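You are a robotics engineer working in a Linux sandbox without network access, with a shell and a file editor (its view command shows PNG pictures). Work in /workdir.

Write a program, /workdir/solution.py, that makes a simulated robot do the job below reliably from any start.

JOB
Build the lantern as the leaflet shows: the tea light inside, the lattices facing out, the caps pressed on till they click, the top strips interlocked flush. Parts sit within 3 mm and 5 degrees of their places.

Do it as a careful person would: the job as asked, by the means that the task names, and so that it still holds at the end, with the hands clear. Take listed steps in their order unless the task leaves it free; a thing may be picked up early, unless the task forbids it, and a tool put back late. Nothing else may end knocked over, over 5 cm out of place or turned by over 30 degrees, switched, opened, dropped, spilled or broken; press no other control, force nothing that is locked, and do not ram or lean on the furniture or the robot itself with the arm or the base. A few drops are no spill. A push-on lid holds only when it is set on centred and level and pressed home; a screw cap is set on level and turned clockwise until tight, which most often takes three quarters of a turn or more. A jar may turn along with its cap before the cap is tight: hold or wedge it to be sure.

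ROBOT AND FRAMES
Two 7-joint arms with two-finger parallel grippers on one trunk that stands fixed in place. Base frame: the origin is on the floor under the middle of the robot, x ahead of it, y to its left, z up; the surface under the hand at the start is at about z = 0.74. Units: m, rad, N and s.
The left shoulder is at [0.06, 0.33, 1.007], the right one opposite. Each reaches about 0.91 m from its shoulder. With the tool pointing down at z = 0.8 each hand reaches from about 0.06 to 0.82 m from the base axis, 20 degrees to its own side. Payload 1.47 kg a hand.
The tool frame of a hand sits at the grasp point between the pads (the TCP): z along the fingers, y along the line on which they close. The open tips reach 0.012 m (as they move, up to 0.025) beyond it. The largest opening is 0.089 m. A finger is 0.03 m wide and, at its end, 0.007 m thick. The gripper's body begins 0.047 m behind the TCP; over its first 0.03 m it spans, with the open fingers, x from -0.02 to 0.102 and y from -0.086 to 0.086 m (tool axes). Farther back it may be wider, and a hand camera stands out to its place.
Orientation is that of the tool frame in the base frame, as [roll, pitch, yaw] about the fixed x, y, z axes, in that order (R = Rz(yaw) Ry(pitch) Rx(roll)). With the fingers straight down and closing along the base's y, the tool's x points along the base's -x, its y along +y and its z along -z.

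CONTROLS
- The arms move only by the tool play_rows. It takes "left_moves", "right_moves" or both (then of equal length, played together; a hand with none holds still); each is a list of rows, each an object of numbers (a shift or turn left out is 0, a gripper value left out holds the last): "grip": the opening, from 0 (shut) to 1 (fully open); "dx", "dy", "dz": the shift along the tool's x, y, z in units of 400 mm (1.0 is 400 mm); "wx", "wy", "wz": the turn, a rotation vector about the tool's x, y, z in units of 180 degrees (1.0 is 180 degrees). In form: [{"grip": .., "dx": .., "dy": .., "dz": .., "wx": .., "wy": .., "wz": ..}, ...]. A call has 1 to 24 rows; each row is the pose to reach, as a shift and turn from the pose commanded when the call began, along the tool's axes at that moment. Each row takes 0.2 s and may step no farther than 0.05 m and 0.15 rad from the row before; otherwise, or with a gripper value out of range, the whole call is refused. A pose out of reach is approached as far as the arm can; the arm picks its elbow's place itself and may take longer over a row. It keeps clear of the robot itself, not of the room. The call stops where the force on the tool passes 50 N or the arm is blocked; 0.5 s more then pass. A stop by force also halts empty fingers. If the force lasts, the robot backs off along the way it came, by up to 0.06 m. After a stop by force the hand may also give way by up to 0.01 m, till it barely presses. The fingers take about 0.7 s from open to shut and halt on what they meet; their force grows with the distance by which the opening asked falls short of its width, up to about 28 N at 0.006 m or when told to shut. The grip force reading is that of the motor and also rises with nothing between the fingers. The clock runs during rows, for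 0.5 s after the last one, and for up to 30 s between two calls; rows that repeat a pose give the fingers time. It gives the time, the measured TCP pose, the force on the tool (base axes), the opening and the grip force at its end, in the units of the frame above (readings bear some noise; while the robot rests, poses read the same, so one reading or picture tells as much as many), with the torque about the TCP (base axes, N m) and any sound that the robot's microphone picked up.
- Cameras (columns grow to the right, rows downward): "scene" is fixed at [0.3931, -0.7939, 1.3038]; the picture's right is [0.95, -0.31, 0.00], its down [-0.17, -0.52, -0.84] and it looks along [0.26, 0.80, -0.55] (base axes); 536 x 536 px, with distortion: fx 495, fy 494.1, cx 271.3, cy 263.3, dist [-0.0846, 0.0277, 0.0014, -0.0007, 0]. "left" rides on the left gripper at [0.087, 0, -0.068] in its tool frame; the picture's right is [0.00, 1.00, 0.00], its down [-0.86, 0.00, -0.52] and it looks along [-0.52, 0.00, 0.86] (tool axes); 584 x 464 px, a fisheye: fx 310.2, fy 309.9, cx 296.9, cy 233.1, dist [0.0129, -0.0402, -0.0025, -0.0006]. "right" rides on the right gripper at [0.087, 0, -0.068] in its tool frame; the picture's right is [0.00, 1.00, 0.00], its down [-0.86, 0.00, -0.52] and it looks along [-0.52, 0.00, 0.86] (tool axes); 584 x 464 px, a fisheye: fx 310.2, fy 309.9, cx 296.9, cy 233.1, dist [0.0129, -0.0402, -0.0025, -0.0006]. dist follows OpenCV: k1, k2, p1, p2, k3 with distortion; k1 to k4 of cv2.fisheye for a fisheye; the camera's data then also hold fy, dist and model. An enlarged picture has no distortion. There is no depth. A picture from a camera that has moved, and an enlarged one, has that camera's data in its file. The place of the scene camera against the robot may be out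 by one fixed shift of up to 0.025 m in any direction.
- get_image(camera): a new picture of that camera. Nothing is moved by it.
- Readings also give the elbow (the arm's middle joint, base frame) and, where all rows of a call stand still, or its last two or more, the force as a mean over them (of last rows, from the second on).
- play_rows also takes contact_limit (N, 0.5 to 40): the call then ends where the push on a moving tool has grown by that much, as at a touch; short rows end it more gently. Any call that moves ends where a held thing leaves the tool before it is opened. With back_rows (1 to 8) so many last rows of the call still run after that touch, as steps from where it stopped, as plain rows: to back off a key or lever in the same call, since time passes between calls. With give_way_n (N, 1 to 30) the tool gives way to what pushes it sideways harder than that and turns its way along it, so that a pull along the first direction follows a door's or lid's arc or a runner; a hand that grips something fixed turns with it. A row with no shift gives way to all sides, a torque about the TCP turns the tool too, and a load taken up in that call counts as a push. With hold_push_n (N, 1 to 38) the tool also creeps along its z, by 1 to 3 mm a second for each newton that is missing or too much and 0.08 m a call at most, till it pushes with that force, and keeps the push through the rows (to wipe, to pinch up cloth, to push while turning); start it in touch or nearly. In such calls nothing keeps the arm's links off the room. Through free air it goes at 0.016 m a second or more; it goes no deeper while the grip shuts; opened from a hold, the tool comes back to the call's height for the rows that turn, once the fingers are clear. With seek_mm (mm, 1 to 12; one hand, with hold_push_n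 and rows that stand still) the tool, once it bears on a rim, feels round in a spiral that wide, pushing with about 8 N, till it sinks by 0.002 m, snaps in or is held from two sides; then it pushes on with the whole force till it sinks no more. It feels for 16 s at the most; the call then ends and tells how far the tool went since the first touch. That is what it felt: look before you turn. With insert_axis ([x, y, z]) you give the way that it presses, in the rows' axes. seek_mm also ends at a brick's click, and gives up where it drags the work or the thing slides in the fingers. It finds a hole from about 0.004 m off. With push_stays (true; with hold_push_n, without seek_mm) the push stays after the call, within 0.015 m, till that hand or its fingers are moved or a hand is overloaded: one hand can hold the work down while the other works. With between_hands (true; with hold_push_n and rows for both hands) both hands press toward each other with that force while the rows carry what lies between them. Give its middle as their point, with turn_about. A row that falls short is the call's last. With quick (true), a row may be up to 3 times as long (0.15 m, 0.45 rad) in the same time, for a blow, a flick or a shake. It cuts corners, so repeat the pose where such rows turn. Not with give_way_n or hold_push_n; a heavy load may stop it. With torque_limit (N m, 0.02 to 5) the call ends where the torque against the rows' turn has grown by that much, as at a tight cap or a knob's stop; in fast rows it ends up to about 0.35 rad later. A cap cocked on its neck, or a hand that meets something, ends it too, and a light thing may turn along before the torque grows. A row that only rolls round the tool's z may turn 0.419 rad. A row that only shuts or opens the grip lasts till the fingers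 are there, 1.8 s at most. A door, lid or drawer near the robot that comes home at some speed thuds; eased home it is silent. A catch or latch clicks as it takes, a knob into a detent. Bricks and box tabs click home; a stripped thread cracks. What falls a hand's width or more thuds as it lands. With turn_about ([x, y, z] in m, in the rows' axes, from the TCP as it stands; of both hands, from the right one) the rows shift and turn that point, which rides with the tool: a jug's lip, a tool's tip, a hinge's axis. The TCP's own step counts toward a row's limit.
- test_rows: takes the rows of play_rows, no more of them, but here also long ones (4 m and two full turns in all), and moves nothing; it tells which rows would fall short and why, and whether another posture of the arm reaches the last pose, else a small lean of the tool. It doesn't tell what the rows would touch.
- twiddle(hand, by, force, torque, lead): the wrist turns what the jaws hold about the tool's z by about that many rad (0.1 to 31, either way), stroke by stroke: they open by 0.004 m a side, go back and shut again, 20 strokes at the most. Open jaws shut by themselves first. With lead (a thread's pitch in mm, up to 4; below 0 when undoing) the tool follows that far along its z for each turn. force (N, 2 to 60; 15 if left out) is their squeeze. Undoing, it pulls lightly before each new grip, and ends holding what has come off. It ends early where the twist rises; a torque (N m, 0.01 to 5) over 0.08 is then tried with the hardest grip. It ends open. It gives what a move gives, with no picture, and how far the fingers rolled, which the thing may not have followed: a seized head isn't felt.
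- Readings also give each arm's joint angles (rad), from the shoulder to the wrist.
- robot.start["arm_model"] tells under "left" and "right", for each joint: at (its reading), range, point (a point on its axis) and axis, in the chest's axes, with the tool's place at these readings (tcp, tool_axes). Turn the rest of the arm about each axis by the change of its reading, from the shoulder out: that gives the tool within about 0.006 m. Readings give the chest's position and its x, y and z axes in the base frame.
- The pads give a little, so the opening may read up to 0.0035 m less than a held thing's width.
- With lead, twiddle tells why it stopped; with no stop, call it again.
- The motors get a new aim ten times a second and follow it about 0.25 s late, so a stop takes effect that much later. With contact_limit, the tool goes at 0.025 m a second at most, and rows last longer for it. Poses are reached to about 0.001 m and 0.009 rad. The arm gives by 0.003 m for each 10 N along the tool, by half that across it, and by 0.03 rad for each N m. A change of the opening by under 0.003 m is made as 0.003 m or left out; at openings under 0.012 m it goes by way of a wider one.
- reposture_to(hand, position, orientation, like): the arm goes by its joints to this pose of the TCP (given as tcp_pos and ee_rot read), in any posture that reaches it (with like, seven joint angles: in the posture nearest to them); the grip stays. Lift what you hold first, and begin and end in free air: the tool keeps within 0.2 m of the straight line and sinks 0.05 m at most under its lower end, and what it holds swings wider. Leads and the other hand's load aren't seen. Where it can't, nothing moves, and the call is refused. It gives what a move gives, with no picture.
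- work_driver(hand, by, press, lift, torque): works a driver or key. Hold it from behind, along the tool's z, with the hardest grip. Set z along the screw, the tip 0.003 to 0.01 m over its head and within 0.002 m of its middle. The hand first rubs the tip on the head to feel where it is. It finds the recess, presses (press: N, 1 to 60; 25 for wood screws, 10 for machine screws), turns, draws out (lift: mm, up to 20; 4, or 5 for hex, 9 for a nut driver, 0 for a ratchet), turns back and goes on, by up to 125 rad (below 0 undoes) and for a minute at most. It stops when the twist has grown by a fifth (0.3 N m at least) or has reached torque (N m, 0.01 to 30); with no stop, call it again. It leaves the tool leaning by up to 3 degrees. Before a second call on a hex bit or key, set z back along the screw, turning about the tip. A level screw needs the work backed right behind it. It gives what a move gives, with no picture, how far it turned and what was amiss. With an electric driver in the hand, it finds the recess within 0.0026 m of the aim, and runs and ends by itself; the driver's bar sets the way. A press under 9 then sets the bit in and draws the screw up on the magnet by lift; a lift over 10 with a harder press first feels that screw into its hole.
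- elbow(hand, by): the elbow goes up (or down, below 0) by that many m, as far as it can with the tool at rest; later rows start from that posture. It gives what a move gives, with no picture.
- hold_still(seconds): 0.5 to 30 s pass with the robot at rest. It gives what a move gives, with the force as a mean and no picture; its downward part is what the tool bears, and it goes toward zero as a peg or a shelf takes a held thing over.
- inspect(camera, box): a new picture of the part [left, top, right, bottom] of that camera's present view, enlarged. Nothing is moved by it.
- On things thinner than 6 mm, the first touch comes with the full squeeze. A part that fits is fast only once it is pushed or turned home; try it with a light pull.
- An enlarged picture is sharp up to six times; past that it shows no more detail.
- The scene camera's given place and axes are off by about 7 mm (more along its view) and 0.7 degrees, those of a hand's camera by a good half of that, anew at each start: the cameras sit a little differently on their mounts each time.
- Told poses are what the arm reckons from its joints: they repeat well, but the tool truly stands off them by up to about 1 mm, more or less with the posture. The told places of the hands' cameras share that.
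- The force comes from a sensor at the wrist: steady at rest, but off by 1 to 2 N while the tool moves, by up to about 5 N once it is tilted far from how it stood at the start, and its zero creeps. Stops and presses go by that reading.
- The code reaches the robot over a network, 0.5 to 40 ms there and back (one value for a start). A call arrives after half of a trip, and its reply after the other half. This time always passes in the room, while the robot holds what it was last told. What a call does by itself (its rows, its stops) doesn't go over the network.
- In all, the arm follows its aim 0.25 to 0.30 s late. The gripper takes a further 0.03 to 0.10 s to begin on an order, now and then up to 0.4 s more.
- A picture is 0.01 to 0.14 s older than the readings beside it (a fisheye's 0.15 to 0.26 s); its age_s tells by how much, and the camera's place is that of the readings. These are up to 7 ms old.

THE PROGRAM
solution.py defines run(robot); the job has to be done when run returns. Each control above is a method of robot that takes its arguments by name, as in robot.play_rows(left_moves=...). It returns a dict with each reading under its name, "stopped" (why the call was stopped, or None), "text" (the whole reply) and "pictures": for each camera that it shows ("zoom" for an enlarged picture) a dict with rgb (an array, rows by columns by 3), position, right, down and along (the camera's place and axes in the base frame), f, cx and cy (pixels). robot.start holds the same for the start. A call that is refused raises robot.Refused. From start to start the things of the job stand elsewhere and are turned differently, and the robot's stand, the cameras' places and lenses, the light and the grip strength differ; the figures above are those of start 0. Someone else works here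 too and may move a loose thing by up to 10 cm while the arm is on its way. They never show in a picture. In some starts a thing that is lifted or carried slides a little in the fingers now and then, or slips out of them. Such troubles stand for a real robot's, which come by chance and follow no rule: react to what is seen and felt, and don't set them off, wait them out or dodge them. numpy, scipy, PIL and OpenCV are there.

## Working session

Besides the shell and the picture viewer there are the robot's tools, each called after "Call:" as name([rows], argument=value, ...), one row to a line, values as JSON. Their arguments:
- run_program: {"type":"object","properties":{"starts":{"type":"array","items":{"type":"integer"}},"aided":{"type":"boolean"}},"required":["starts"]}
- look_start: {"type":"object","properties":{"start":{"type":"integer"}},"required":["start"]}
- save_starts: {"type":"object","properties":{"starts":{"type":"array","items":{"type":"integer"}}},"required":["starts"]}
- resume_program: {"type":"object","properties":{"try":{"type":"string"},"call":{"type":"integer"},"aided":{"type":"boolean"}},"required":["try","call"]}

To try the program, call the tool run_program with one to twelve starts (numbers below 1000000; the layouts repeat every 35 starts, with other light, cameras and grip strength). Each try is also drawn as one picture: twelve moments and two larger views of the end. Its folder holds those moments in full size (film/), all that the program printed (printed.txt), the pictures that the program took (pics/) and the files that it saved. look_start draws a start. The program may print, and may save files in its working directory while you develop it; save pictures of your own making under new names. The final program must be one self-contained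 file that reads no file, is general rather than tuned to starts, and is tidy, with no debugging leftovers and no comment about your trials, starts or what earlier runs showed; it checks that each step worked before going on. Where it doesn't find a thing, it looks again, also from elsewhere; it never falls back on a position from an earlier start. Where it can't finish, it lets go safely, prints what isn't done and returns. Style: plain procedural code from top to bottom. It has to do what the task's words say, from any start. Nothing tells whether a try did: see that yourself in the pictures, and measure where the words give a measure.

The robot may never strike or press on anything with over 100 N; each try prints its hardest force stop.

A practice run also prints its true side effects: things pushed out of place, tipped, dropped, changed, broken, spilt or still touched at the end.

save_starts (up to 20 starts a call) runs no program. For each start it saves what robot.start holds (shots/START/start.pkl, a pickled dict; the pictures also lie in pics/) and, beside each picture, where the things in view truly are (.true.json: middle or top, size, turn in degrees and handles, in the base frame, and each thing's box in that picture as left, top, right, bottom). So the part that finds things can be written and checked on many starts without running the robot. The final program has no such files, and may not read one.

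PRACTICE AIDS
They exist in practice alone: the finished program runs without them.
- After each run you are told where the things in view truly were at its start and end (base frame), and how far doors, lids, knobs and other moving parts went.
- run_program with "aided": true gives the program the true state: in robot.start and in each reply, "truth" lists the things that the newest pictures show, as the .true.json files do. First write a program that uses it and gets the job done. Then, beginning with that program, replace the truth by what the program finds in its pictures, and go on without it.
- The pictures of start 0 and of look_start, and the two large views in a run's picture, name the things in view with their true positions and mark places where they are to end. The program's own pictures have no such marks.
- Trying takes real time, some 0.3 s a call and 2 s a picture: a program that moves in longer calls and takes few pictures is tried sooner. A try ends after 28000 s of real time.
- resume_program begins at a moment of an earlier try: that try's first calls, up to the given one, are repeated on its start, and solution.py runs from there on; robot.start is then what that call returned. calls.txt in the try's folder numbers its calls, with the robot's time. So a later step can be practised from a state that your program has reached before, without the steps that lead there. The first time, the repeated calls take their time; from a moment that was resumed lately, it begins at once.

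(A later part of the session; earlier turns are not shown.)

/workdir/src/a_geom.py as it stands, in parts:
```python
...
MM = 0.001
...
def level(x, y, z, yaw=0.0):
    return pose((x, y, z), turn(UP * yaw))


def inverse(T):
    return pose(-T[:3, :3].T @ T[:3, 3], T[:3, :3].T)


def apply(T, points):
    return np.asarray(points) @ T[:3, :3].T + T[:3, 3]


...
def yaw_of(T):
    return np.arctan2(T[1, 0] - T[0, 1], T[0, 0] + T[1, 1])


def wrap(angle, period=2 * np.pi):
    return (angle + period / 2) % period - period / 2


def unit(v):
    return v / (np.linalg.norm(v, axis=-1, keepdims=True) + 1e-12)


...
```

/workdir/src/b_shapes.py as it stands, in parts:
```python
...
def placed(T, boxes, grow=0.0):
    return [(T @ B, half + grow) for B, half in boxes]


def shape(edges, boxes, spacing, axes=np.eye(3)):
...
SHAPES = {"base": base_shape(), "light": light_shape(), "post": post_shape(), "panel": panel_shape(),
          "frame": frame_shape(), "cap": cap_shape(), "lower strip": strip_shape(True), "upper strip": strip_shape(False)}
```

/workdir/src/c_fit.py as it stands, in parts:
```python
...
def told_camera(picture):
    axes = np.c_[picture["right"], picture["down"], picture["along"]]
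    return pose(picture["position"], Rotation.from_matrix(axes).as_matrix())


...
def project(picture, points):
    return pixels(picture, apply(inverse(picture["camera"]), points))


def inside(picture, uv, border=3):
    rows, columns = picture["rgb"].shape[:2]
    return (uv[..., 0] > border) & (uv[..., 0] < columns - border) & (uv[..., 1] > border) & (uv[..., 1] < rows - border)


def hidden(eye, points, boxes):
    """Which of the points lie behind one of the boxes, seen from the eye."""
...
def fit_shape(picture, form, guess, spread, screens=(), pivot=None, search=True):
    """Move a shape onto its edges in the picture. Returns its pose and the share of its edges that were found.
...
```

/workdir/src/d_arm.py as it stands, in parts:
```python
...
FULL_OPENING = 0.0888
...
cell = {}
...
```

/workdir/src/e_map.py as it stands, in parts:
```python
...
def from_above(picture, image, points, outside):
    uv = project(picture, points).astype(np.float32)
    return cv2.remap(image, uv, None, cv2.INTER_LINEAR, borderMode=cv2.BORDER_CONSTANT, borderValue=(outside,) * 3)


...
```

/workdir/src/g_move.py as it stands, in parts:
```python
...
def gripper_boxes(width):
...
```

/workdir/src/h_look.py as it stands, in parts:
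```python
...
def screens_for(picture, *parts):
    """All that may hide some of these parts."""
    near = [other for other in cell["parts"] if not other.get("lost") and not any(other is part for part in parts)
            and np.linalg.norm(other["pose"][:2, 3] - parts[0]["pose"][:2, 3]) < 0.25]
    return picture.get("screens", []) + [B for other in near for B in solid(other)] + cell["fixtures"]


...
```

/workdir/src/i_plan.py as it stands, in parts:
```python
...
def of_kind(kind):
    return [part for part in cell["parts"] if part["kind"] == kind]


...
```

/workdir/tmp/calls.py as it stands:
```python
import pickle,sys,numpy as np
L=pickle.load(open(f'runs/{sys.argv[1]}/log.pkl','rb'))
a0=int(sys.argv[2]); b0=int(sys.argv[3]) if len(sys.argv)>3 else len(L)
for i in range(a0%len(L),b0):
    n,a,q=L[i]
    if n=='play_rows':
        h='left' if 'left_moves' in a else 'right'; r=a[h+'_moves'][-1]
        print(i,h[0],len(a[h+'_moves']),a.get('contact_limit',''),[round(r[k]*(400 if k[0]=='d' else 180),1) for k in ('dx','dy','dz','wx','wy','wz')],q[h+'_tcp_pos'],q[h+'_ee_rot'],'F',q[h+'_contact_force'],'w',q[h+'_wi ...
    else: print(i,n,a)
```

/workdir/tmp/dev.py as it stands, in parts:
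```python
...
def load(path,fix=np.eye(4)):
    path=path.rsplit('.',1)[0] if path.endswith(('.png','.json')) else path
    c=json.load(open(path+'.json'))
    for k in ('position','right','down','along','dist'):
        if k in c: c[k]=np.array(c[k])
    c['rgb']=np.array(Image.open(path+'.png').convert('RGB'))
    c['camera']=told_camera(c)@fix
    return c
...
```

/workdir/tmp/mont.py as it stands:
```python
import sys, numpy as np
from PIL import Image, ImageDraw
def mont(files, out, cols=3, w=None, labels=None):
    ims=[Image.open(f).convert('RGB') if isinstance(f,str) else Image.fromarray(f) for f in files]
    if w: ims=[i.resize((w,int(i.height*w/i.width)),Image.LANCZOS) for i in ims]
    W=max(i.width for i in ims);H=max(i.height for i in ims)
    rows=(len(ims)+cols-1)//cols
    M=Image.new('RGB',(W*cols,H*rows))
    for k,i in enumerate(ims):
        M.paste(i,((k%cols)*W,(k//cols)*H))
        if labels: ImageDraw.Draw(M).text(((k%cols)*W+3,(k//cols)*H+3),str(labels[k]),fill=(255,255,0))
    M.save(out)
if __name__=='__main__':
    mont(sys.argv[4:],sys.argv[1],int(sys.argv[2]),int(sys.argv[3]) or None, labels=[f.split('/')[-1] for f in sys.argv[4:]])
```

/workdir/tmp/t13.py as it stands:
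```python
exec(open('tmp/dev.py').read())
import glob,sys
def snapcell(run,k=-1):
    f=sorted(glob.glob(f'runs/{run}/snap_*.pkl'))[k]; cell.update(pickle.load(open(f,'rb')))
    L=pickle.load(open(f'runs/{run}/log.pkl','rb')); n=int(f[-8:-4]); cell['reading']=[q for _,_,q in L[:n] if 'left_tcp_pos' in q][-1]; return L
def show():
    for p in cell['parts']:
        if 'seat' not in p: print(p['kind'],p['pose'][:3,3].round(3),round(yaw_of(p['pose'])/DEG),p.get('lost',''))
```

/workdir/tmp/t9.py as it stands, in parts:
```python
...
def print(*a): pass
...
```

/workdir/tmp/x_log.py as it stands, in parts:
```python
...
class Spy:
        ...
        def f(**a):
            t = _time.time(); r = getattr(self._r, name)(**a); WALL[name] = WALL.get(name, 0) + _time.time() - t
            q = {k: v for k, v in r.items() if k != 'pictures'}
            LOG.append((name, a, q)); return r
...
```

```bash
cd /workdir; python3 - <<'E'
import pickle,glob
for run in sorted(glob.glob('runs/015_*')):
    L=pickle.load(open(run+'/log.pkl','rb'))
    print(run[-7:],[(i,q['heard'],a.get('contact_limit')) for i,(n,a,q) in enumerate(L) if 'heard' in q])
E
grep "^== call" runs/015_start66/trace.txt | tail -12 | head -7;  python3 tmp/calls.py 015_start66 292 302 | cut -c1-200; grep -h "seat\|down" runs/015_start66/trace.txt | tail -8
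```

```text
start39 [(329, 'snap', 14), (337, 'snap', 14), (345, 'snap', 14), (353, 'snap', 14)]
start46 [(309, 'snap', 14), (316, 'snap', 14), (323, 'snap', 14), (331, 'snap', 14)]
start50 [(273, 'snap', 3.5), (283, 'snap', 14), (291, 'snap', 14)]
start51 [(275, 'thud, thud', 7)]
start52 []
start56 [(302, 'snap', 14), (310, 'snap', 14), (319, 'snap', 14), (328, 'snap', 14)]
start59 [(253, 'thud, thud', 12)]
start60 [(353, 'snap', None), (364, 'snap', 14), (372, 'snap', 14), (380, 'snap', 14)]
start61 [(274, 'snap', 14), (282, 'snap', 14), (290, 'snap', 14), (299, 'snap', 14)]
start63 [(302, 'snap', 14), (310, 'snap', 14), (318, 'snap', 14), (326, 'snap', 14)]
start66 [(262, 'snap', None)]
start67 [(295, 'snap', 14), (303, 'snap', 14), (311, 'snap', 14), (320, 'snap', 14)]
== call 219 fit_next t=403 wall=490
== call 233 fit_next t=427 wall=514
== call 247 fit_next t=451 wall=537
== call 265 fit_next t=475 wall=568
== call 279 fit_next t=498 wall=595
== call 296 press_cap t=528 wall=630
== call 310 trouble t=542 wall=657
292 l 6 3.5 [-0.0, 0.0, 25.0, 0.0, 0.0, 0.0] [0.6026, 0.1322, 0.9304] [-3.14, 0.0, 1.195] F [0.0, 0.3, 1.7] w 0.0196  ["stopped in row 6 (left hand): the force on the tool changed by as much as was as
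293 l 1  [0.0, 0.0, 0.0, 0.0, 0.0, 0.0] [0.6025, 0.1322, 0.9303] [-3.14, 0.0, 1.195] F [-0.1, 0.1, 1.0] w 0.0336  
294 l 5  [-0.0, 0.0, -40.0, 0.0, 0.0, 0.0] [0.6023, 0.1322, 0.971] [-3.14, 0.0, 1.195] F [0.2, 0.5, 0.9] w 0.0336  
295 inspect {'camera': 'left', 'box': [190, 132, 395, 337]}
296 l 4  [-53.8, -93.8, 0.1, -0.0, -0.0, -6.5] [0.4958, 0.1168, 0.9706] [-3.14, -0.002, 1.309] F [-0.4, -0.1, 1.3] w 0.0  
297 inspect {'camera': 'left', 'box': [180, 122, 421, 362]}
298 l 3  [-1.1, -0.0, 13.1, 0.0, 0.0, 0.0] [0.4954, 0.115, 0.9574] [-3.138, -0.002, 1.309] F [-0.5, 0.1, 1.0] w 0.0  
299 l 4 14 [-0.0, 0.0, 15.0, 0.0, 0.0, 0.0] [0.496, 0.1148, 0.9451] [-3.142, -0.002, 1.309] F [-0.7, 0.7, 6.4] w 0.0  
300 l 1 14 [-0.0, 0.0, 3.0, 0.0, 0.0, 0.0] [0.4965, 0.1149, 0.945] [3.138, -0.002, 1.309] F [-1.2, 0.8, 10.4] w 0.0  
301 l 1 14 [-0.0, 0.0, 3.0, 0.0, 0.0, 0.0] [0.4975, 0.1142, 0.945] [3.135, -0.002, 1.309] F [-1.5, 1.3, 14.0] w 0.0  
  down 3.5 2.4 [-0.4, 0.5, 0.7]
  seat 1.0 [ 0.83 -0.35  2.93  0.19 -0.03 -0.  ]
  down 3.5 3.1 [-0.2, -0.1, 0.7]
  seat 0.87 [-0.55  0.23  2.57  0.02 -0.04  0.  ]
  down 3.5 1.5 [-0.5, 0.2, 0.7]
  seat 0.92 [ 0.39  0.45  3.28  0.14  0.06 -0.  ]
  down 3.5 2.1 [0.0, 0.3, 1.7]
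  seat 0.98 [-0.33  0.21  2.15  0.06  0.07 -0.  ]
```

```bash
cd /workdir; python3 tmp/mont.py tmp/m.png 3 530 runs/015_start51/ov_04{3,5,6}.jpg runs/015_start59/ov_04{1,4,5}.jpg
```

```text
(no output)
```

View /workdir/tmp/m.png

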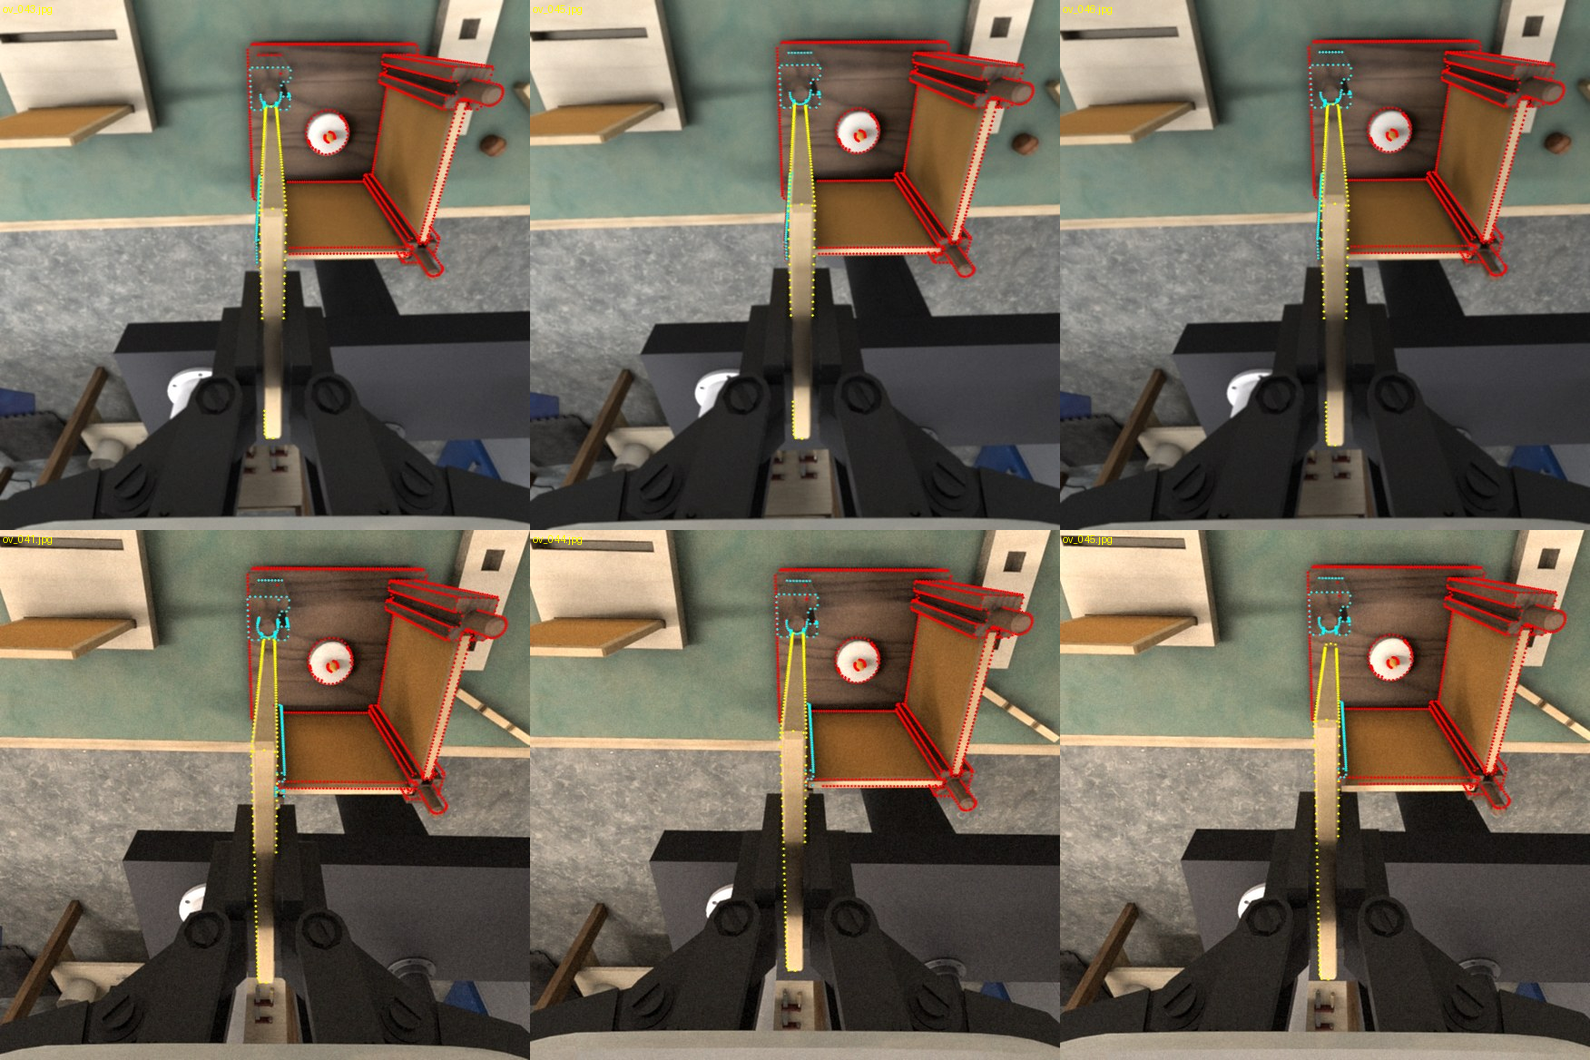

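```bash
cd /workdir; for s in 51 59; do grep  "side post\|^post\|^panel" runs/015_start$s/trace.txt | cut -c1-120; done; cat tmp/metro.py | head -20; python3 - <<'E'
exec(open('/workdir/tmp/dev.py').read())
ims=[]
for s,ns in ((51,(24,25,26,27,28,29,30)),(59,(22,23,24,25,26,27))):
    F,P=pickle.load(open(f'runs/015_start{s}/fits.pkl','rb'))
    print([(f['n'],f['kind'][:3]) for f in F if f['n']<46 and f['kind']!='lantern'])
E
```

```text
  side post 3 [297.65 205.24 198.06 285.33]
  side post 1 [198.61 180.71 126.15 141.38]
  side post 1 [281.98 222.55 150.83 218.52]
  side post 2 [331.1  254.59 231.06 306.12]
post left 0.17 1
  side post 0 [351.37 262.62 230.66 317.3 ]
post left -0.0 0
  side post 0 [300.98 236.47 155.03 228.97]
post left -0.0 2
  side post 0 [228.97 205.02 136.51 157.37]
post left -0.0 3
  side post 0 [315.75 218.2  221.67 315.  ]
panel left -0.0 0
panel left -0.0 3
panel left -0.0 2
panel left -0.0 2
  side post 3 [208.41 159.7  145.03 193.92]
  side post 1 [178.5  127.97  78.8  126.22]
  side post 1 [248.4  197.68 126.21 174.9 ]
  side post 2 [293.58 235.38 167.27 228.24]
post left -0.0 1
  side post 0 [327.18 261.82 189.39 256.9 ]
post left -0.0 0
  side post 0 [279.76 223.71 146.06 199.59]
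post left -0.0 2
  side post 0 [213.98 156.    99.52 151.15]
post left -0.0 3
  side post 0 [236.35 181.56 173.02 227.29]
panel left -0.0 3
panel left -0.0 0
panel left -0.0 2
panel left -0.0 2
exec(open('tmp/dev.py').read())
def load_fits(run):
    F,P=pickle.load(open(f'runs/{run}/fits.pkl','rb'))
    for p in P.values(): p['rgb']=cv2.imdecode(p['png'],1)
    return F,P
def sharp(pic,form,T,screens):
    pts,n,w=visible_edges(pic,form,T,screens)
    o,s=edge_peaks(pic,project(pic,apply(T,pts)),n)
    return ((s*np.exp(-0.5*(o/1.0)**2)).max(1)*w).sum()/w.sum()
def post(L=125,pr=5,g=3.5,d=6,r=0.8,pl=25,ch=1.8):
    section = np.array([(11, -11), (11, -g), (d, -g), (d, g), (11, g), (11, 11), (g, 11), (g, d), (-g, d),(-g, 11), (-11, 11), (-11, -11)], float)
    edges = prism(section, 0, L, r)
    edges += lathe([(pr, L), (pr, L+pl-ch), (pr-ch, L+pl)], rims=(False, True))
    boxes = [box(-11, d, -11, d, 0, L), box(d, 11, -11, -g, 0, L), box(-11, -g, d, 11, 0, L),box(g, 11, g, 11, 0, L)]
    return shape(edges, boxes + round_boxes(pr, L, L+pl), 2.5)
def frame(H=70,c=3,o=42,sw=4.4,se=56.5,hr=5.7,r=0.5,ri=0.5,sp=21):
    side = [(o, -o)]
    for y in (-sp, sp): side += [(o, y - sw), (se, y - sw), (se, y + sw), (o, y + sw)]
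    inner = np.concatenate([np.array(side, float) @ turn(UP * k * np.pi / 2)[:2, :2].T for k in range(4)])
    edges = prism(outline(H,H,c), 0, 14, r) + prism(inner, 6, 14, ri, hole=True, rims=(False, True))
[(1, 'lig'), (2, 'cap'), (5, 'lig'), (6, 'lig'), (7, 'lig'), (8, 'pos'), (9, 'pos'), (10, 'pos'), (11, 'pos'), (12, 'pos'), (13, 'pos'), (14, 'pos'), (15, 'pos'), (16, 'pos'), (17, 'pos'), (18, 'pos'), (19, 'pos'), (20, 'pos'), (21, 'pos'), (22, 'pos'), (23, 'pos'), (24, 'pos'), (25, 'pos'), (26, 'pan'), (27, 'pan'), (28, 'pan'), (29, 'pan'), (30, 'pan'), (31, 'pan'), (32, 'pan'), (33, 'pan'), (34, 'pan'), (35, 'pan'), (36, 'pan'), (37, 'pan'), (38, 'pan'), (39, 'pan'), (40, 'pan'), (41, 'pan'), (42, 'pan'), (43, 'pan'), (44, 'pan'), (45, 'pan')]
[(3, 'lig'), (4, 'lig'), (5, 'lig'), (6, 'lig'), (7, 'pos'), (8, 'pos'), (9, 'pos'), (10, 'pos'), (11, 'pos'), (12, 'pos'), (13, 'pos'), (14, 'pos'), (15, 'pos'), (16, 'pos'), (17, 'pos'), (18, 'pos'), (19, 'pos'), (20, 'pos'), (21, 'pos'), (22, 'pos'), (23, 'pos'), (24, 'pos'), (25, 'pos'), (26, 'pan'), (27, 'pan'), (28, 'pan'), (29, 'pan'), (30, 'pan'), (31, 'pan'), (32, 'pan'), (33, 'pan'), (34, 'pan'), (35, 'pan'), (36, 'pan'), (37, 'pan'), (38, 'pan'), (39, 'pan'), (40, 'pan'), (41, 'pan'), (42, 'pan'), (43, 'pan'), (44, 'pan'), (45, 'pan')]
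```

```bash
cd /workdir; cat >> tmp/t13.py <<'E'
def survey_of(run,first=True):
    """survey pictures of a run with the cameras fixed as in its first snapshot"""
    snapcell(run,0); fs=[f for f in sorted(glob.glob(f'runs/{run}/pics/*.png')) if f.endswith(('left.png','right.png')) and not os.path.basename(f).startswith('000')]
    fs=fs[:16] if first else fs[-16:]
    return [load(f,cell['camera_fix']['left' if 'left' in os.path.basename(f) else 'right']) for f in fs]
E
cat > tmp/t14.py <<'E'
exec(open('/workdir/tmp/t13.py').read())
rows=[]
for run in ('015_start51','015_start59','015_start66'):
    pics=survey_of(run)
    for post in of_kind('post')[:2]:
        T0=post['pose']@level(0,0,0,-wrap(yaw_of(post['pose']))+wrap(yaw_of(post['pose']),np.pi/2))
        tiles=[[] for _ in range(4)]
        for pic in pics:
            if not inside(pic,project(pic,apply(T0,[0,0,.07])),40): continue
            scr=screens_for(pic,post)
            T,m=fit_shape(pic,SHAPES['post'],T0,(1.5,1.5,.5,.2,.2,1),scr,search=False)
            eye=pic['camera'][:3,3]
            for k in range(4):
                F=T@level(0,0,0,k*np.pi/2)
                z,y=np.mgrid[122:18:-1.0,-13:13.1:.5]; P=apply(F,np.dstack([0*y+11,y,z])*MM)
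                d=unit(eye-P[50,26]); f=d@F[:3,0]; hz=f/np.linalg.norm(d[:2])
                if f<.15 or hz<.6: continue
                im=from_above(pic,np.clip(pic['rgb']*2.5,0,255).astype(np.uint8),P,0)
                hid=hidden(eye,P.reshape(-1,3),scr).reshape(P.shape[:2]); im[hid]=(0,0,255)
                if hid.mean()<.7: tiles[k].append(np.pad(im,((0,2),(0,2),(0,0))))
        rows.append(np.hstack([np.hstack((t+[np.zeros((106,55,3),np.uint8)]*7)[:7]+[np.full((106,8,3),255,np.uint8)]) for t in tiles]))
Image.fromarray(np.vstack(rows)).save('tmp/m.png')
E
python3 tmp/t14.py
```

```text
(no output)
```

View /workdir/tmp/m.png

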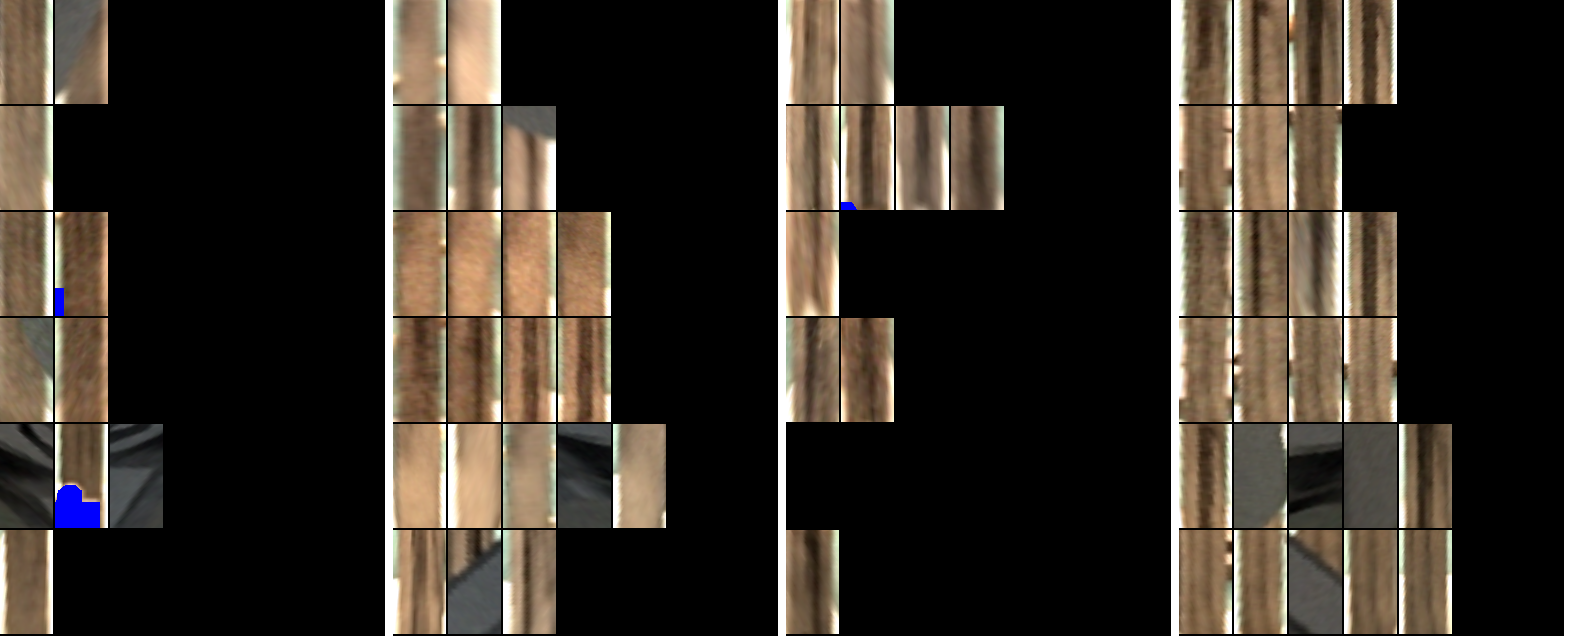

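```bash
cd /workdir; cat > tmp/t15.py <<'E'
exec(open('/workdir/tmp/t13.py').read())
out=[]
def faces(pic,T,scr):
    eye=pic['camera'][:3,3]; res=[]
    grey=np.log(pic['rgb'].astype(np.float32).mean(2)+8)
    for k in range(4):
        F=T@level(0,0,0,k*np.pi/2)
        z,y=np.mgrid[120:18:-2.0,-8:8.1:.5]; P=apply(F,np.dstack([0*y+11,y,z])*MM)
        d=unit(eye-P[25,16]); f=d@F[:3,0]; hz=f/np.linalg.norm(d[:2])
        uv=project(pic,P); ok=(inside(pic,uv)&~hidden(eye,P.reshape(-1,3),scr).reshape(P.shape[:2])).all(1)
        if f<.1 or ok.sum()<12: continue
        prof=np.median(from_above(pic,grey,P,0)[ok],axis=0)
        tang=unit(uv[30,16]-uv[20,16]); w=uv[25,-1]-uv[25,0]; px=abs(w[0]*tang[1]-w[1]*tang[0])
        res.append((k,f,hz,px,ok.sum(),prof))
    return res
for run in sorted(os.path.basename(r) for r in glob.glob('runs/01[345]_*')):
    pics=survey_of(run); L=pickle.load(open(f'runs/{run}/log.pkl','rb'))
    hb=gripper_boxes(FULL_OPENING)
    for n,pic in enumerate(pics):
        h='right' if n<8 else 'left'; pic['screens']=placed(told_camera(pic)@inverse(cell['mount'][h]),hb[:1]+hb[6:],2*MM)
    F,P=pickle.load(open(f'runs/{run}/fits.pkl','rb'))
    for i,post in enumerate(of_kind('post')):
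        T0=post['pose']@level(0,0,0,-wrap(yaw_of(post['pose']))+wrap(yaw_of(post['pose']),np.pi/2)); j=(2,1,1,2)[i]
        near=[P[f['n']] for f in F if f['kind']=='post' and np.linalg.norm(f['guess'][:3,3]-T0[:3,3])<.006]
        for p in near: p['rgb']=cv2.imdecode(p['png'],1)
        for n,pic in enumerate(pics+near[:1]):
            if not inside(pic,project(pic,apply(T0,[0,0,.07])),40): continue
            scr=screens_for(pic,post)
            T,m=fit_shape(pic,SHAPES['post'],T0@level(0,0,0,j*np.pi/2+np.pi),(1.5,1.5,.5,.2,.2,1),scr,search=False); T=T@level(0,0,0,-j*np.pi/2-np.pi)
            for r in faces(pic,T,scr): out.append((run,i,n,(r[0]-j)%4<2,m)+r)
pickle.dump(out,open('tmp/faces.pkl','wb'))
E
time python3 tmp/t15.py; cat > tmp/t16.py <<'E'
import pickle,numpy as np
from PIL import Image,ImageDraw
out=pickle.load(open('tmp/faces.pkl','rb')); y=np.arange(-8,8.1,.5)
im=Image.new('RGB',(1500,500),'white'); d=ImageDraw.Draw(im)
for run,i,n,g,m,k,f,hz,px,cnt,p in out:
    r=p-np.polyval(np.polyfit(y,p,1),y); s=r.std()
    dark=np.minimum(p[(y<-4.5)].mean(),p[y>4.5].mean())-p[abs(y)<3.6].min()
    dk2=p[abs(y)>4.9].mean()-p[abs(y)<3.1].mean()
    if hz<.5: continue
    for c,v in enumerate((s*3,dark,dk2)):
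        X=c*500+np.log(px/3)*140; Y=400-v*450; d.ellipse([X-1.5,Y-1.5,X+1.5,Y+1.5],fill='red' if g else 'blue')
for c in range(3):
    for v in (0,.1,.2,.3): d.line([c*500,400-v*450,c*500+490,400-v*450],fill='gray')
    for px in (5,10,20,40): d.text((c*500+np.log(px/3)*140,480),str(px),fill='black')
im.save('tmp/m.png')
E
python3 tmp/t16.py
```

```text
real	2m14.012s
user	2m11.455s
sys	0m0.493s
```

View /workdir/tmp/m.png

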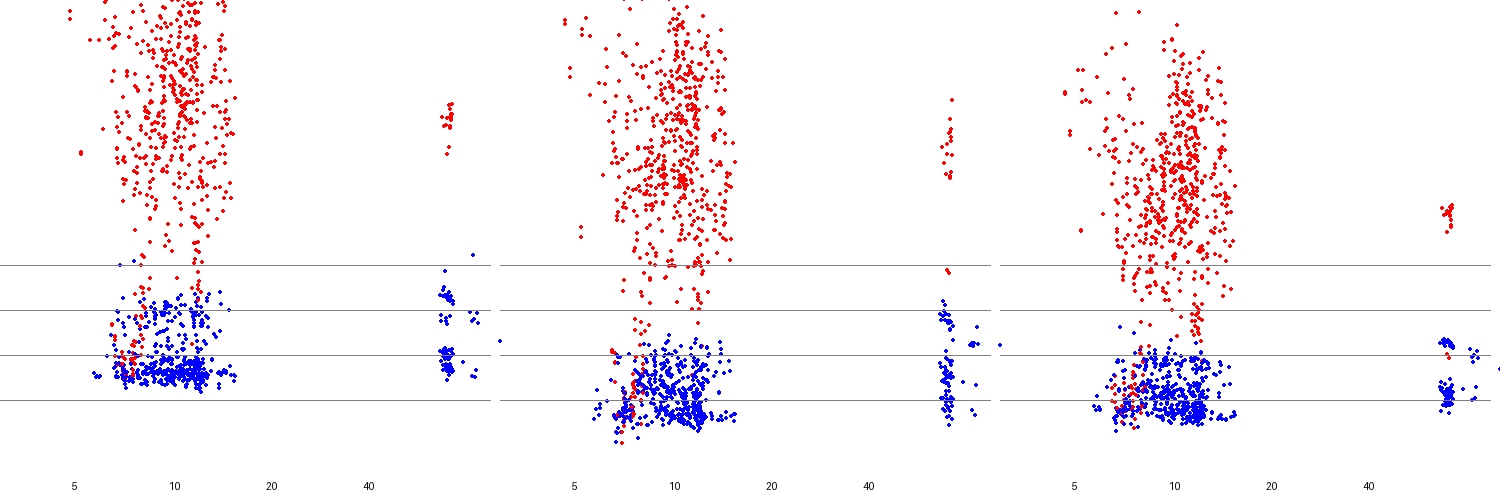

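```bash
cd /workdir; cat > tmp/t16.py <<'E'
import pickle,numpy as np,collections
out=pickle.load(open('tmp/faces.pkl','rb')); y=np.arange(-8,8.1,.5)
for last in (16,17):
    E=collections.defaultdict(lambda:np.zeros(4))
    for run,i,n,g,m,k,f,hz,px,cnt,p in out:
        if hz<.5 or n>=last: continue
        dark=np.minimum(p[(y<-4.5)].mean(),p[y>4.5].mean())-p[abs(y)<3.6].min()
        E[run,i][k]+=np.clip((dark-.2)/.1,-1 if px>9 else 0,2)
    M=[]
    for (run,i),e in E.items():
        e=np.roll(e,-(2,1,1,2)[i]); M.append((round(min(e[0]-e[2],e[1]-e[3]),1),run[-2:],i))
    print(len(M),[(float(a),b,c) for a,b,c in sorted(M)[:24]])
E
python3 tmp/t16.py; grep -h "side.*strip" runs/015_*/trace.txt | awk '{gsub(/[\[\]]/,""); printf "%d ", $(NF-1)-$NF}'; echo; grep -h lattice runs/01[45]_*/trace.txt | awk '{print $2}' | sort -n | head -5 | tr '\n' ' '; grep -B30 -m1 TROUBLE runs/015_start39/trace.txt | grep -v "lantern m" | cut -c1-110;  grep -A22 -m1 TROUBLE runs/015_start39/trace.txt | grep -v "lantern m" | cut -c1-110
```

```text
104 [(0.0, '46', 0), (0.0, '50', 1), (0.0, '50', 1), (1.0, '38', 0), (1.0, '38', 1), (1.0, '46', 0), (1.0, '49', 0), (1.0, '63', 0), (1.0, '67', 0), (1.0, 't3', 0), (1.0, 't3', 1), (1.7, '50', 2), (2.0, '50', 0), (2.0, '50', 0), (2.3, '50', 2), (2.4, '52', 0), (2.5, 't3', 2), (2.6, '48', 0), (2.7, '39', 0), (2.8, '63', 1), (2.9, '55', 1), (2.9, '67', 1), (3.0, '38', 2), (3.0, '39', 0)]
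104 [(0.0, '46', 0), (1.0, '38', 0), (1.0, '46', 0), (1.0, '49', 0), (1.0, '50', 1), (1.0, '50', 1), (1.0, '63', 0), (1.0, 't3', 0), (1.2, '67', 0), (2.0, '38', 1), (2.0, 't3', 1), (2.4, '52', 0), (2.6, '48', 0), (2.7, '39', 0), (2.7, '50', 2), (2.9, '50', 0), (3.0, '39', 0), (3.0, '40', 0), (3.0, '50', 0), (3.0, '56', 0), (3.0, '66', 0), (3.2, '42', 0), (3.3, '50', 2), (3.3, 't4', 0)]
26 41 46 35 0 36 40 49 53 64 49 20 47 36 72 41 81 24 52 16 9 35 33 38 36 38 33 22 38 34 42 0 45 35 15 30 48 54 24 36 44 38 25 46 34 44 11 15 47 0 67 43 45 79 21 49 26 86 48 25 32 35 19 0 24 34 34 39 38 24 24 42 44 40 37 14 22 22 29 52 48 
61 85 89 93 104     #78 upper_strip m=0.97 [ 0.22  0.2  -0.55 -0.06  0.26 -0.02]
  align [ 0.6  -0.36 -0.22 -0.52  3.65  3.26]
  down 3.5 15.2 [0.0, 0.0, 0.3]
  down 7 15.2 [-0.2, 0.2, 0.2]
    #79 upper_strip m=0.96 [ 0.05 -0.01  0.15  0.12  0.01  0.02]
  align [ 0.59  0.1   0.4  -4.55  3.79  4.98]
  down 3.5 14.9 [-0.3, 0.2, 0.4]
  down 7 15.0 [-0.1, -0.1, 0.1]
    #80 upper_strip m=0.98 [-0.26 -0.09  0.43 -0.02 -0.41 -0.05]
  align [ 0.03  0.15  1.01 -3.45 -1.68  3.84]
  down 3.5 14.3 [0.0, 0.2, 0.2]
  down 7 14.3 [-0.5, 0.3, 0.3]
    #81 upper_strip m=0.99 [ 0.    0.02  0.06 -0.03 -0.03  0.02]
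  align [ 0.8  -0.26  0.22 -3.21 -3.67  5.34]
  down 3.5 14.3 [-0.1, 0.1, 0.1]
  down 7 14.2 [-0.1, 0.2, -0.2]
    #82 upper_strip m=0.98 [ 0.13  0.02 -0.38  0.1   0.2  -0.05]
  align [ 0.03  0.57 -0.1  -4.07  1.97  3.59]
  down 3.5 14.5 [-0.2, 0.3, 0.1]
  down 7 14.6 [-0.3, 0.3, -0.1]
TROUBLE the upper strip does not go into its place None None
TROUBLE the upper strip does not go into its place None None
== call 422 trouble t=714 wall=881
  unwind left [-0.705, -0.311, -0.065, 1.918, -0.021, 1.532, -0.066]
  now [-0.705, -0.311, -0.065, 1.918, -0.021, 1.532, -0.066] 714.8
== call 427 fit_next t=723 wall=889
upper strip right -0.0 3
  unwind left [-0.705, -0.311, -0.065, 1.918, -0.021, 1.532, -0.066]
  now [-0.705, -0.311, -0.065, 1.918, -0.021, 1.532, -0.066] 724.0
    #83 upper_strip m=0.92 [-0.34  0.81  0.42  0.16  0.04 -0.23]
  side upper strip 0 [256.29 191.57]
  width 0.0082 [-0.3, 0.3, 0.0] 27.6 [-0.86  0.43  0.2  -0.59  5.   -2.19]
  unwind left [-0.705, -0.311, -0.065, 1.918, -0.021, 1.532, -0.066]
  now [-0.705, -0.311, -0.065, 1.918, -0.021, 1.532, -0.066] 731.6
    #84 upper_strip m=1.00 [-0.19  0.4  -0.36  0.14 -0.73 -0.02]
  align [ 0.16 -0.14 -1.6  -5.04 -8.95 -2.69]
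    #85 upper_strip m=1.00 [-0.11 -0.08  0.41 -0.02 -0.31 -0.01]
  align [ 0.35  0.03  0.13  4.16 -7.8   5.43]
  down 3.5 5.0 [-0.6, -0.1, 0.0]
  down 7 5.1 [-0.7, 0.0, 0.0]
```

```bash
cd /workdir; grep -h -A1 "unwind" runs/015_*/trace.txt | grep -v "^--" | paste - - | awk '!s[$2 $3 $4]++' | cut -c1-150 | head -12; grep -A16 "#85 upper" runs/015_start39/trace.txt | grep -v "lantern m"| cut -c1-100;  grep -B12 "#78 upper" runs/015_start39/trace.txt | cut -c1-100; python3 tmp/mont.py tmp/m.png 2 780 runs/015_start39/ov_0{79,85}.jpg
```

```text
  unwind left [-2.639, 0.63, 2.262, 1.892, -0.475, 1.67, 0.374]	  now [-0.712, -0.311, -0.059, 1.918, -0.019, 1.534, -0.068] 19.1
  unwind left [-0.714, -0.309, -0.058, 1.916, -0.019, 1.534, -0.068]	  now [-0.714, -0.309, -0.058, 1.916, -0.019, 1.534, -0.068] 23.7
  unwind left [-0.712, -0.311, -0.058, 1.916, -0.019, 1.534, -0.068]	  now [-0.712, -0.309, -0.058, 1.916, -0.019, 1.534, -0.068] 29.2
  unwind left [-0.712, -0.309, -0.058, 1.916, -0.019, 1.534, -0.068]	  now [-0.712, -0.309, -0.058, 1.916, -0.019, 1.534, -0.068] 34.6
  unwind right [-0.805, -0.309, 0.016, 1.916, 0.003, 1.538, -0.091]	  now [-0.028, -0.389, -0.592, 1.909, -0.209, 1.56, 0.119] 63.7
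  unwind left [-0.934, -0.311, 0.12, 1.916, 0.035, 1.536, -0.12]	  now [-0.716, -0.309, -0.056, 1.916, -0.019, 1.536, -0.068] 117.3
  unwind left [-0.717, -0.309, -0.054, 1.916, -0.019, 1.536, -0.068]	  now [-0.717, -0.309, -0.054, 1.916, -0.019, 1.536, -0.068] 130.5
  unwind left [-0.819, -0.312, 0.024, 1.922, 0.009, 1.532, -0.094]	  now [-0.703, -0.311, -0.066, 1.918, -0.021, 1.532, -0.066] 667.1
  unwind left [-0.705, -0.311, -0.065, 1.918, -0.021, 1.532, -0.066]	  now [-0.705, -0.311, -0.065, 1.918, -0.021, 1.532, -0.066] 678.3
  unwind left [-0.703, -0.311, -0.065, 1.918, -0.021, 1.532, -0.065]	  now [-0.703, -0.311, -0.065, 1.918, -0.021, 1.532, -0.065] 782.9
  unwind right [1.107, -1.18, -0.834, 1.81, -0.925, 2.11, 0.808]	  now [-0.035, -0.386, -0.586, 1.911, -0.208, 1.56, 0.117] 424.8
  unwind left [-0.963, -0.314, 0.143, 1.918, 0.044, 1.534, -0.127]	  now [-0.709, -0.311, -0.061, 1.916, -0.021, 1.536, -0.065] 540.1
    #85 upper_strip m=1.00 [-0.11 -0.08  0.41 -0.02 -0.31 -0.01]
  align [ 0.35  0.03  0.13  4.16 -7.8   5.43]
  down 3.5 5.0 [-0.6, -0.1, 0.0]
  down 7 5.1 [-0.7, 0.0, 0.0]
    #86 upper_strip m=1.00 [-0.08  0.02  0.09 -0.01 -0.06 -0.01]
  align [ 0.55 -0.2   0.9   4.27 -9.45  4.65]
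    #87 upper_strip m=0.95 [ 0.21 -0.04 -0.45 -0.02  0.32  0.03]
  align [-0.48 -0.39 -1.14 -2.09  6.6  -4.78]
  down 3.5 -0.2 [0.0, 0.5, 0.6]
    #88 upper_strip m=1.00 [ 0.11  0.25 -0.33  1.    0.26  0.21]
  seat 1.0 [ 0.11  0.25 -0.33  1.    0.26  0.21]
  now [-0.703, -0.311, -0.066, 1.918, -0.021, 1.532, -0.066] 667.1
    #76 upper_strip m=0.88 [-5.16 -1.43 -0.95 -0.   -0.15  0.36]
  side upper strip 0 [203.14 149.19]
  width 0.0082 [-0.1, 0.1, -0.4] 28.4 [-1.57  0.63  0.82  0.59  2.    4.89]
  unwind left [-0.705, -0.311, -0.065, 1.918, -0.021, 1.532, -0.066]
  now [-0.705, -0.311, -0.065, 1.918, -0.021, 1.532, -0.066] 678.3
    #77 lantern m=0.84 [-0.03  1.87  0.3   0.01  0.06  0.14]
    #77 lantern m=0.89 [-0.06 -0.01 -0.14 -0.03 -0.11  0.01]
    #77 upper_strip m=0.92 [ 4.41  0.23 -1.91  0.05 -0.9  -0.01]
  align [ -2.79  -0.64  -4.38  -0.82 -15.79   1.95]
    #78 lantern m=0.85 [0.06 0.69 0.59 0.02 0.09 0.02]
    #78 lantern m=0.90 [-0.08 -0.02 -0.16 -0.04 -0.1   0.03]
    #78 upper_strip m=0.97 [ 0.22  0.2  -0.55 -0.06  0.26 -0.02]
```

View /workdir/tmp/m.png

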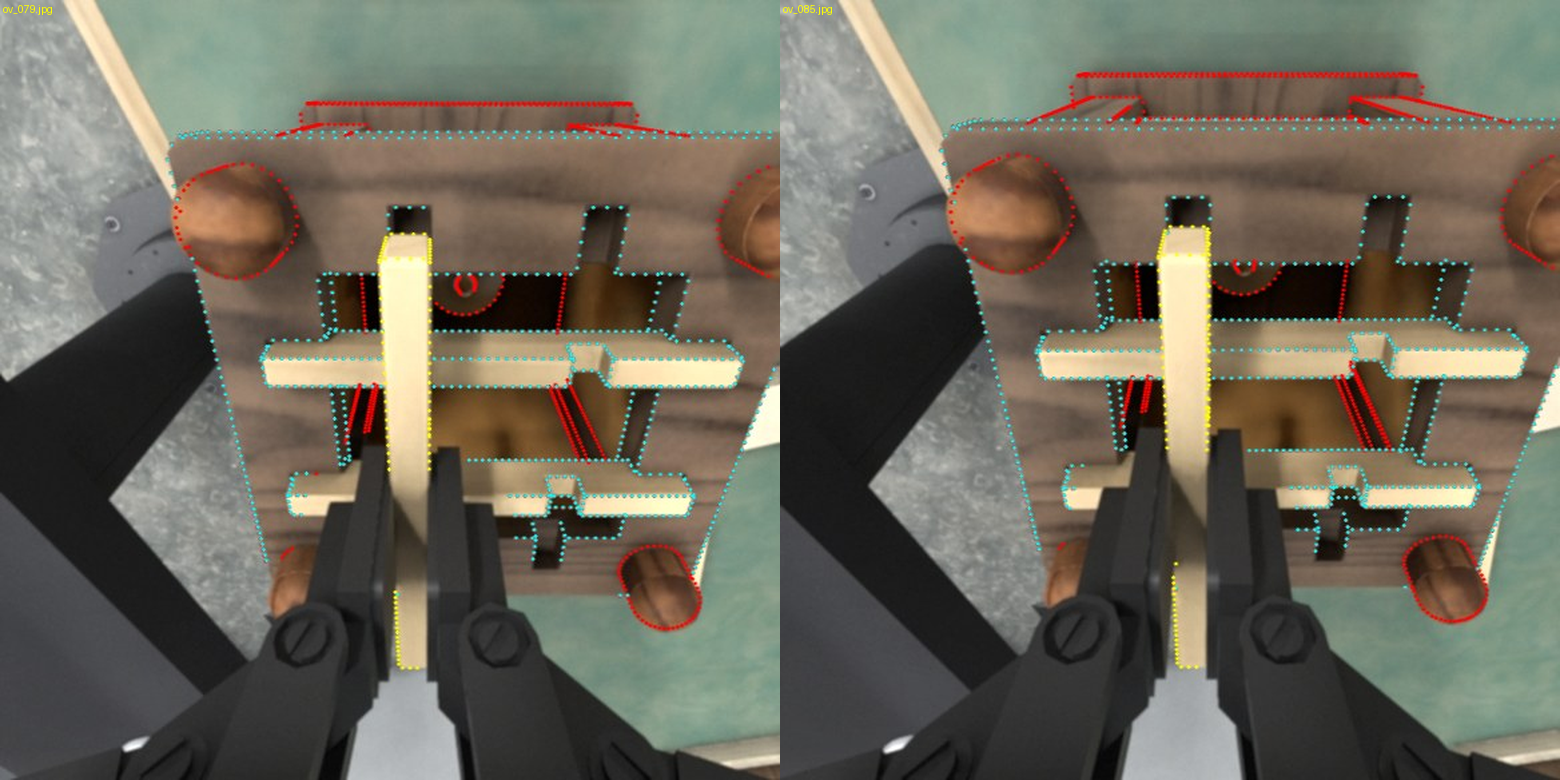

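```bash
cd /workdir; python3 tmp/calls.py 015_start51 268 280 | cut -c1-190; python3 tmp/calls.py 015_start59 248 256 | cut -c1-190; ls runs/015_start51/ov* | tail -1; python3 tmp/mont.py tmp/m.png 4 400 $(ls runs/015_start51/ov* | tail -4) $(ls runs/015_start59/ov* | tail -4)
```

```text
268 inspect {'camera': 'left', 'box': [123, 120, 467, 464]}
269 l 2  [-3.1, 0.6, 3.5, -0.1, 0.6, 0.4] [0.5043, 0.2038, 1.0065] [-3.141, -0.215, -0.017] F [1.7, 0.2, 5.0] w 0.0059  
270 inspect {'camera': 'left', 'box': [120, 116, 468, 464]}
271 l 3  [-1.1, -0.4, -4.2, -0.4, 2.6, -0.3] [0.5024, 0.2042, 1.0102] [3.133, -0.264, -0.016] F [1.9, 0.5, 4.5] w 0.0059  
272 inspect {'camera': 'left', 'box': [122, 122, 464, 464]}
273 l 3  [6.3, -0.2, 4.1, -0.3, 3.5, 0.5] [0.5088, 0.2039, 1.0082] [3.133, -0.32, -0.021] F [0.5, 0.2, 5.5] w 0.0059  
274 l 24 3.5 [-37.0, -1.1, 110.5, 0.0, 0.0, 0.0] [0.5093, 0.2042, 0.9623] [3.134, -0.32, -0.021] F [-0.5, 0.8, -0.5] w 0.0059  ["stopped in row 11 (left hand): the force on the tool changed 
275 l 18 7 [-28.6, -0.8, 85.3, 0.0, 0.0, 0.0] [0.5081, 0.2041, 0.874] [3.134, -0.321, -0.021] F [-0.4, 0.6, 0.0] w 0.0059  ['heard: thud, thud']
276 l 1  [0.0, 0.0, 0.0, 0.0, 0.0, 0.0] [0.5084, 0.2041, 0.8742] [3.134, -0.321, -0.021] F [-0.2, 0.5, 0.2] w 0.0199  
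277 l 5  [0.1, 0.1, -40.0, 0.0, 0.0, 0.0] [0.4959, 0.204, 0.9122] [3.135, -0.323, -0.021] F [-0.1, 0.6, -0.2] w 0.0199  
278 inspect {'camera': 'left', 'box': [100, 82, 482, 464]}
279 l 17  [-100.1, -388.4, -258.4, 7.2, -17.5, -41.3] [0.3292, 0.5993, 1.1218] [-3.142, -0.004, 0.705] F [0.5, 0.5, 0.3] w 0.0199  
248 l 2  [2.2, -1.3, -2.5, -0.5, -0.2, -0.4] [0.4514, 0.2602, 1.0324] [3.141, -0.096, 0.044] F [-0.1, -0.4, -0.1] w 0.006  
249 inspect {'camera': 'left', 'box': [141, 100, 449, 408]}
250 l 2  [0.4, -0.2, 0.6, 0.0, 0.0, 0.0] [0.4528, 0.261, 1.032] [3.141, -0.096, 0.044] F [0.0, -0.2, 0.0] w 0.006  
251 l 24 3.5 [-11.3, -0.3, 115.3, 0.0, 0.0, 0.0] [0.4527, 0.2609, 1.0275] [3.141, -0.096, 0.044] F [-0.1, -0.5, 0.0] w 0.006  ["stopped in row 3 (left hand): the force on the tool changed by
252 l 24 7 [-11.3, -0.3, 115.6, 0.0, 0.0, 0.0] [0.453, 0.2611, 0.9774] [3.141, -0.094, 0.044] F [0.1, -0.2, -0.1] w 0.006  ["stopped in row 13 (left hand): the force on the tool changed by a
253 l 11 12 [5.3, 0.1, -54.3, 0.0, 0.0, 0.0] [0.4519, 0.2601, 1.0325] [3.141, -0.096, 0.044] F [-0.2, -0.2, 0.1] w 0.006  ['heard: thud, thud']
254 inspect {'camera': 'left', 'box': [140, 101, 449, 409]}
255 l 15  [81.1, -168.5, 135.3, 8.4, 0.2, -86.4] [0.5393, 0.4322, 0.9051] [3.138, -0.094, 1.553] F [0.2, -0.5, 0.5] w 0.006  
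runs/015_start51/ov_062.jpg
```

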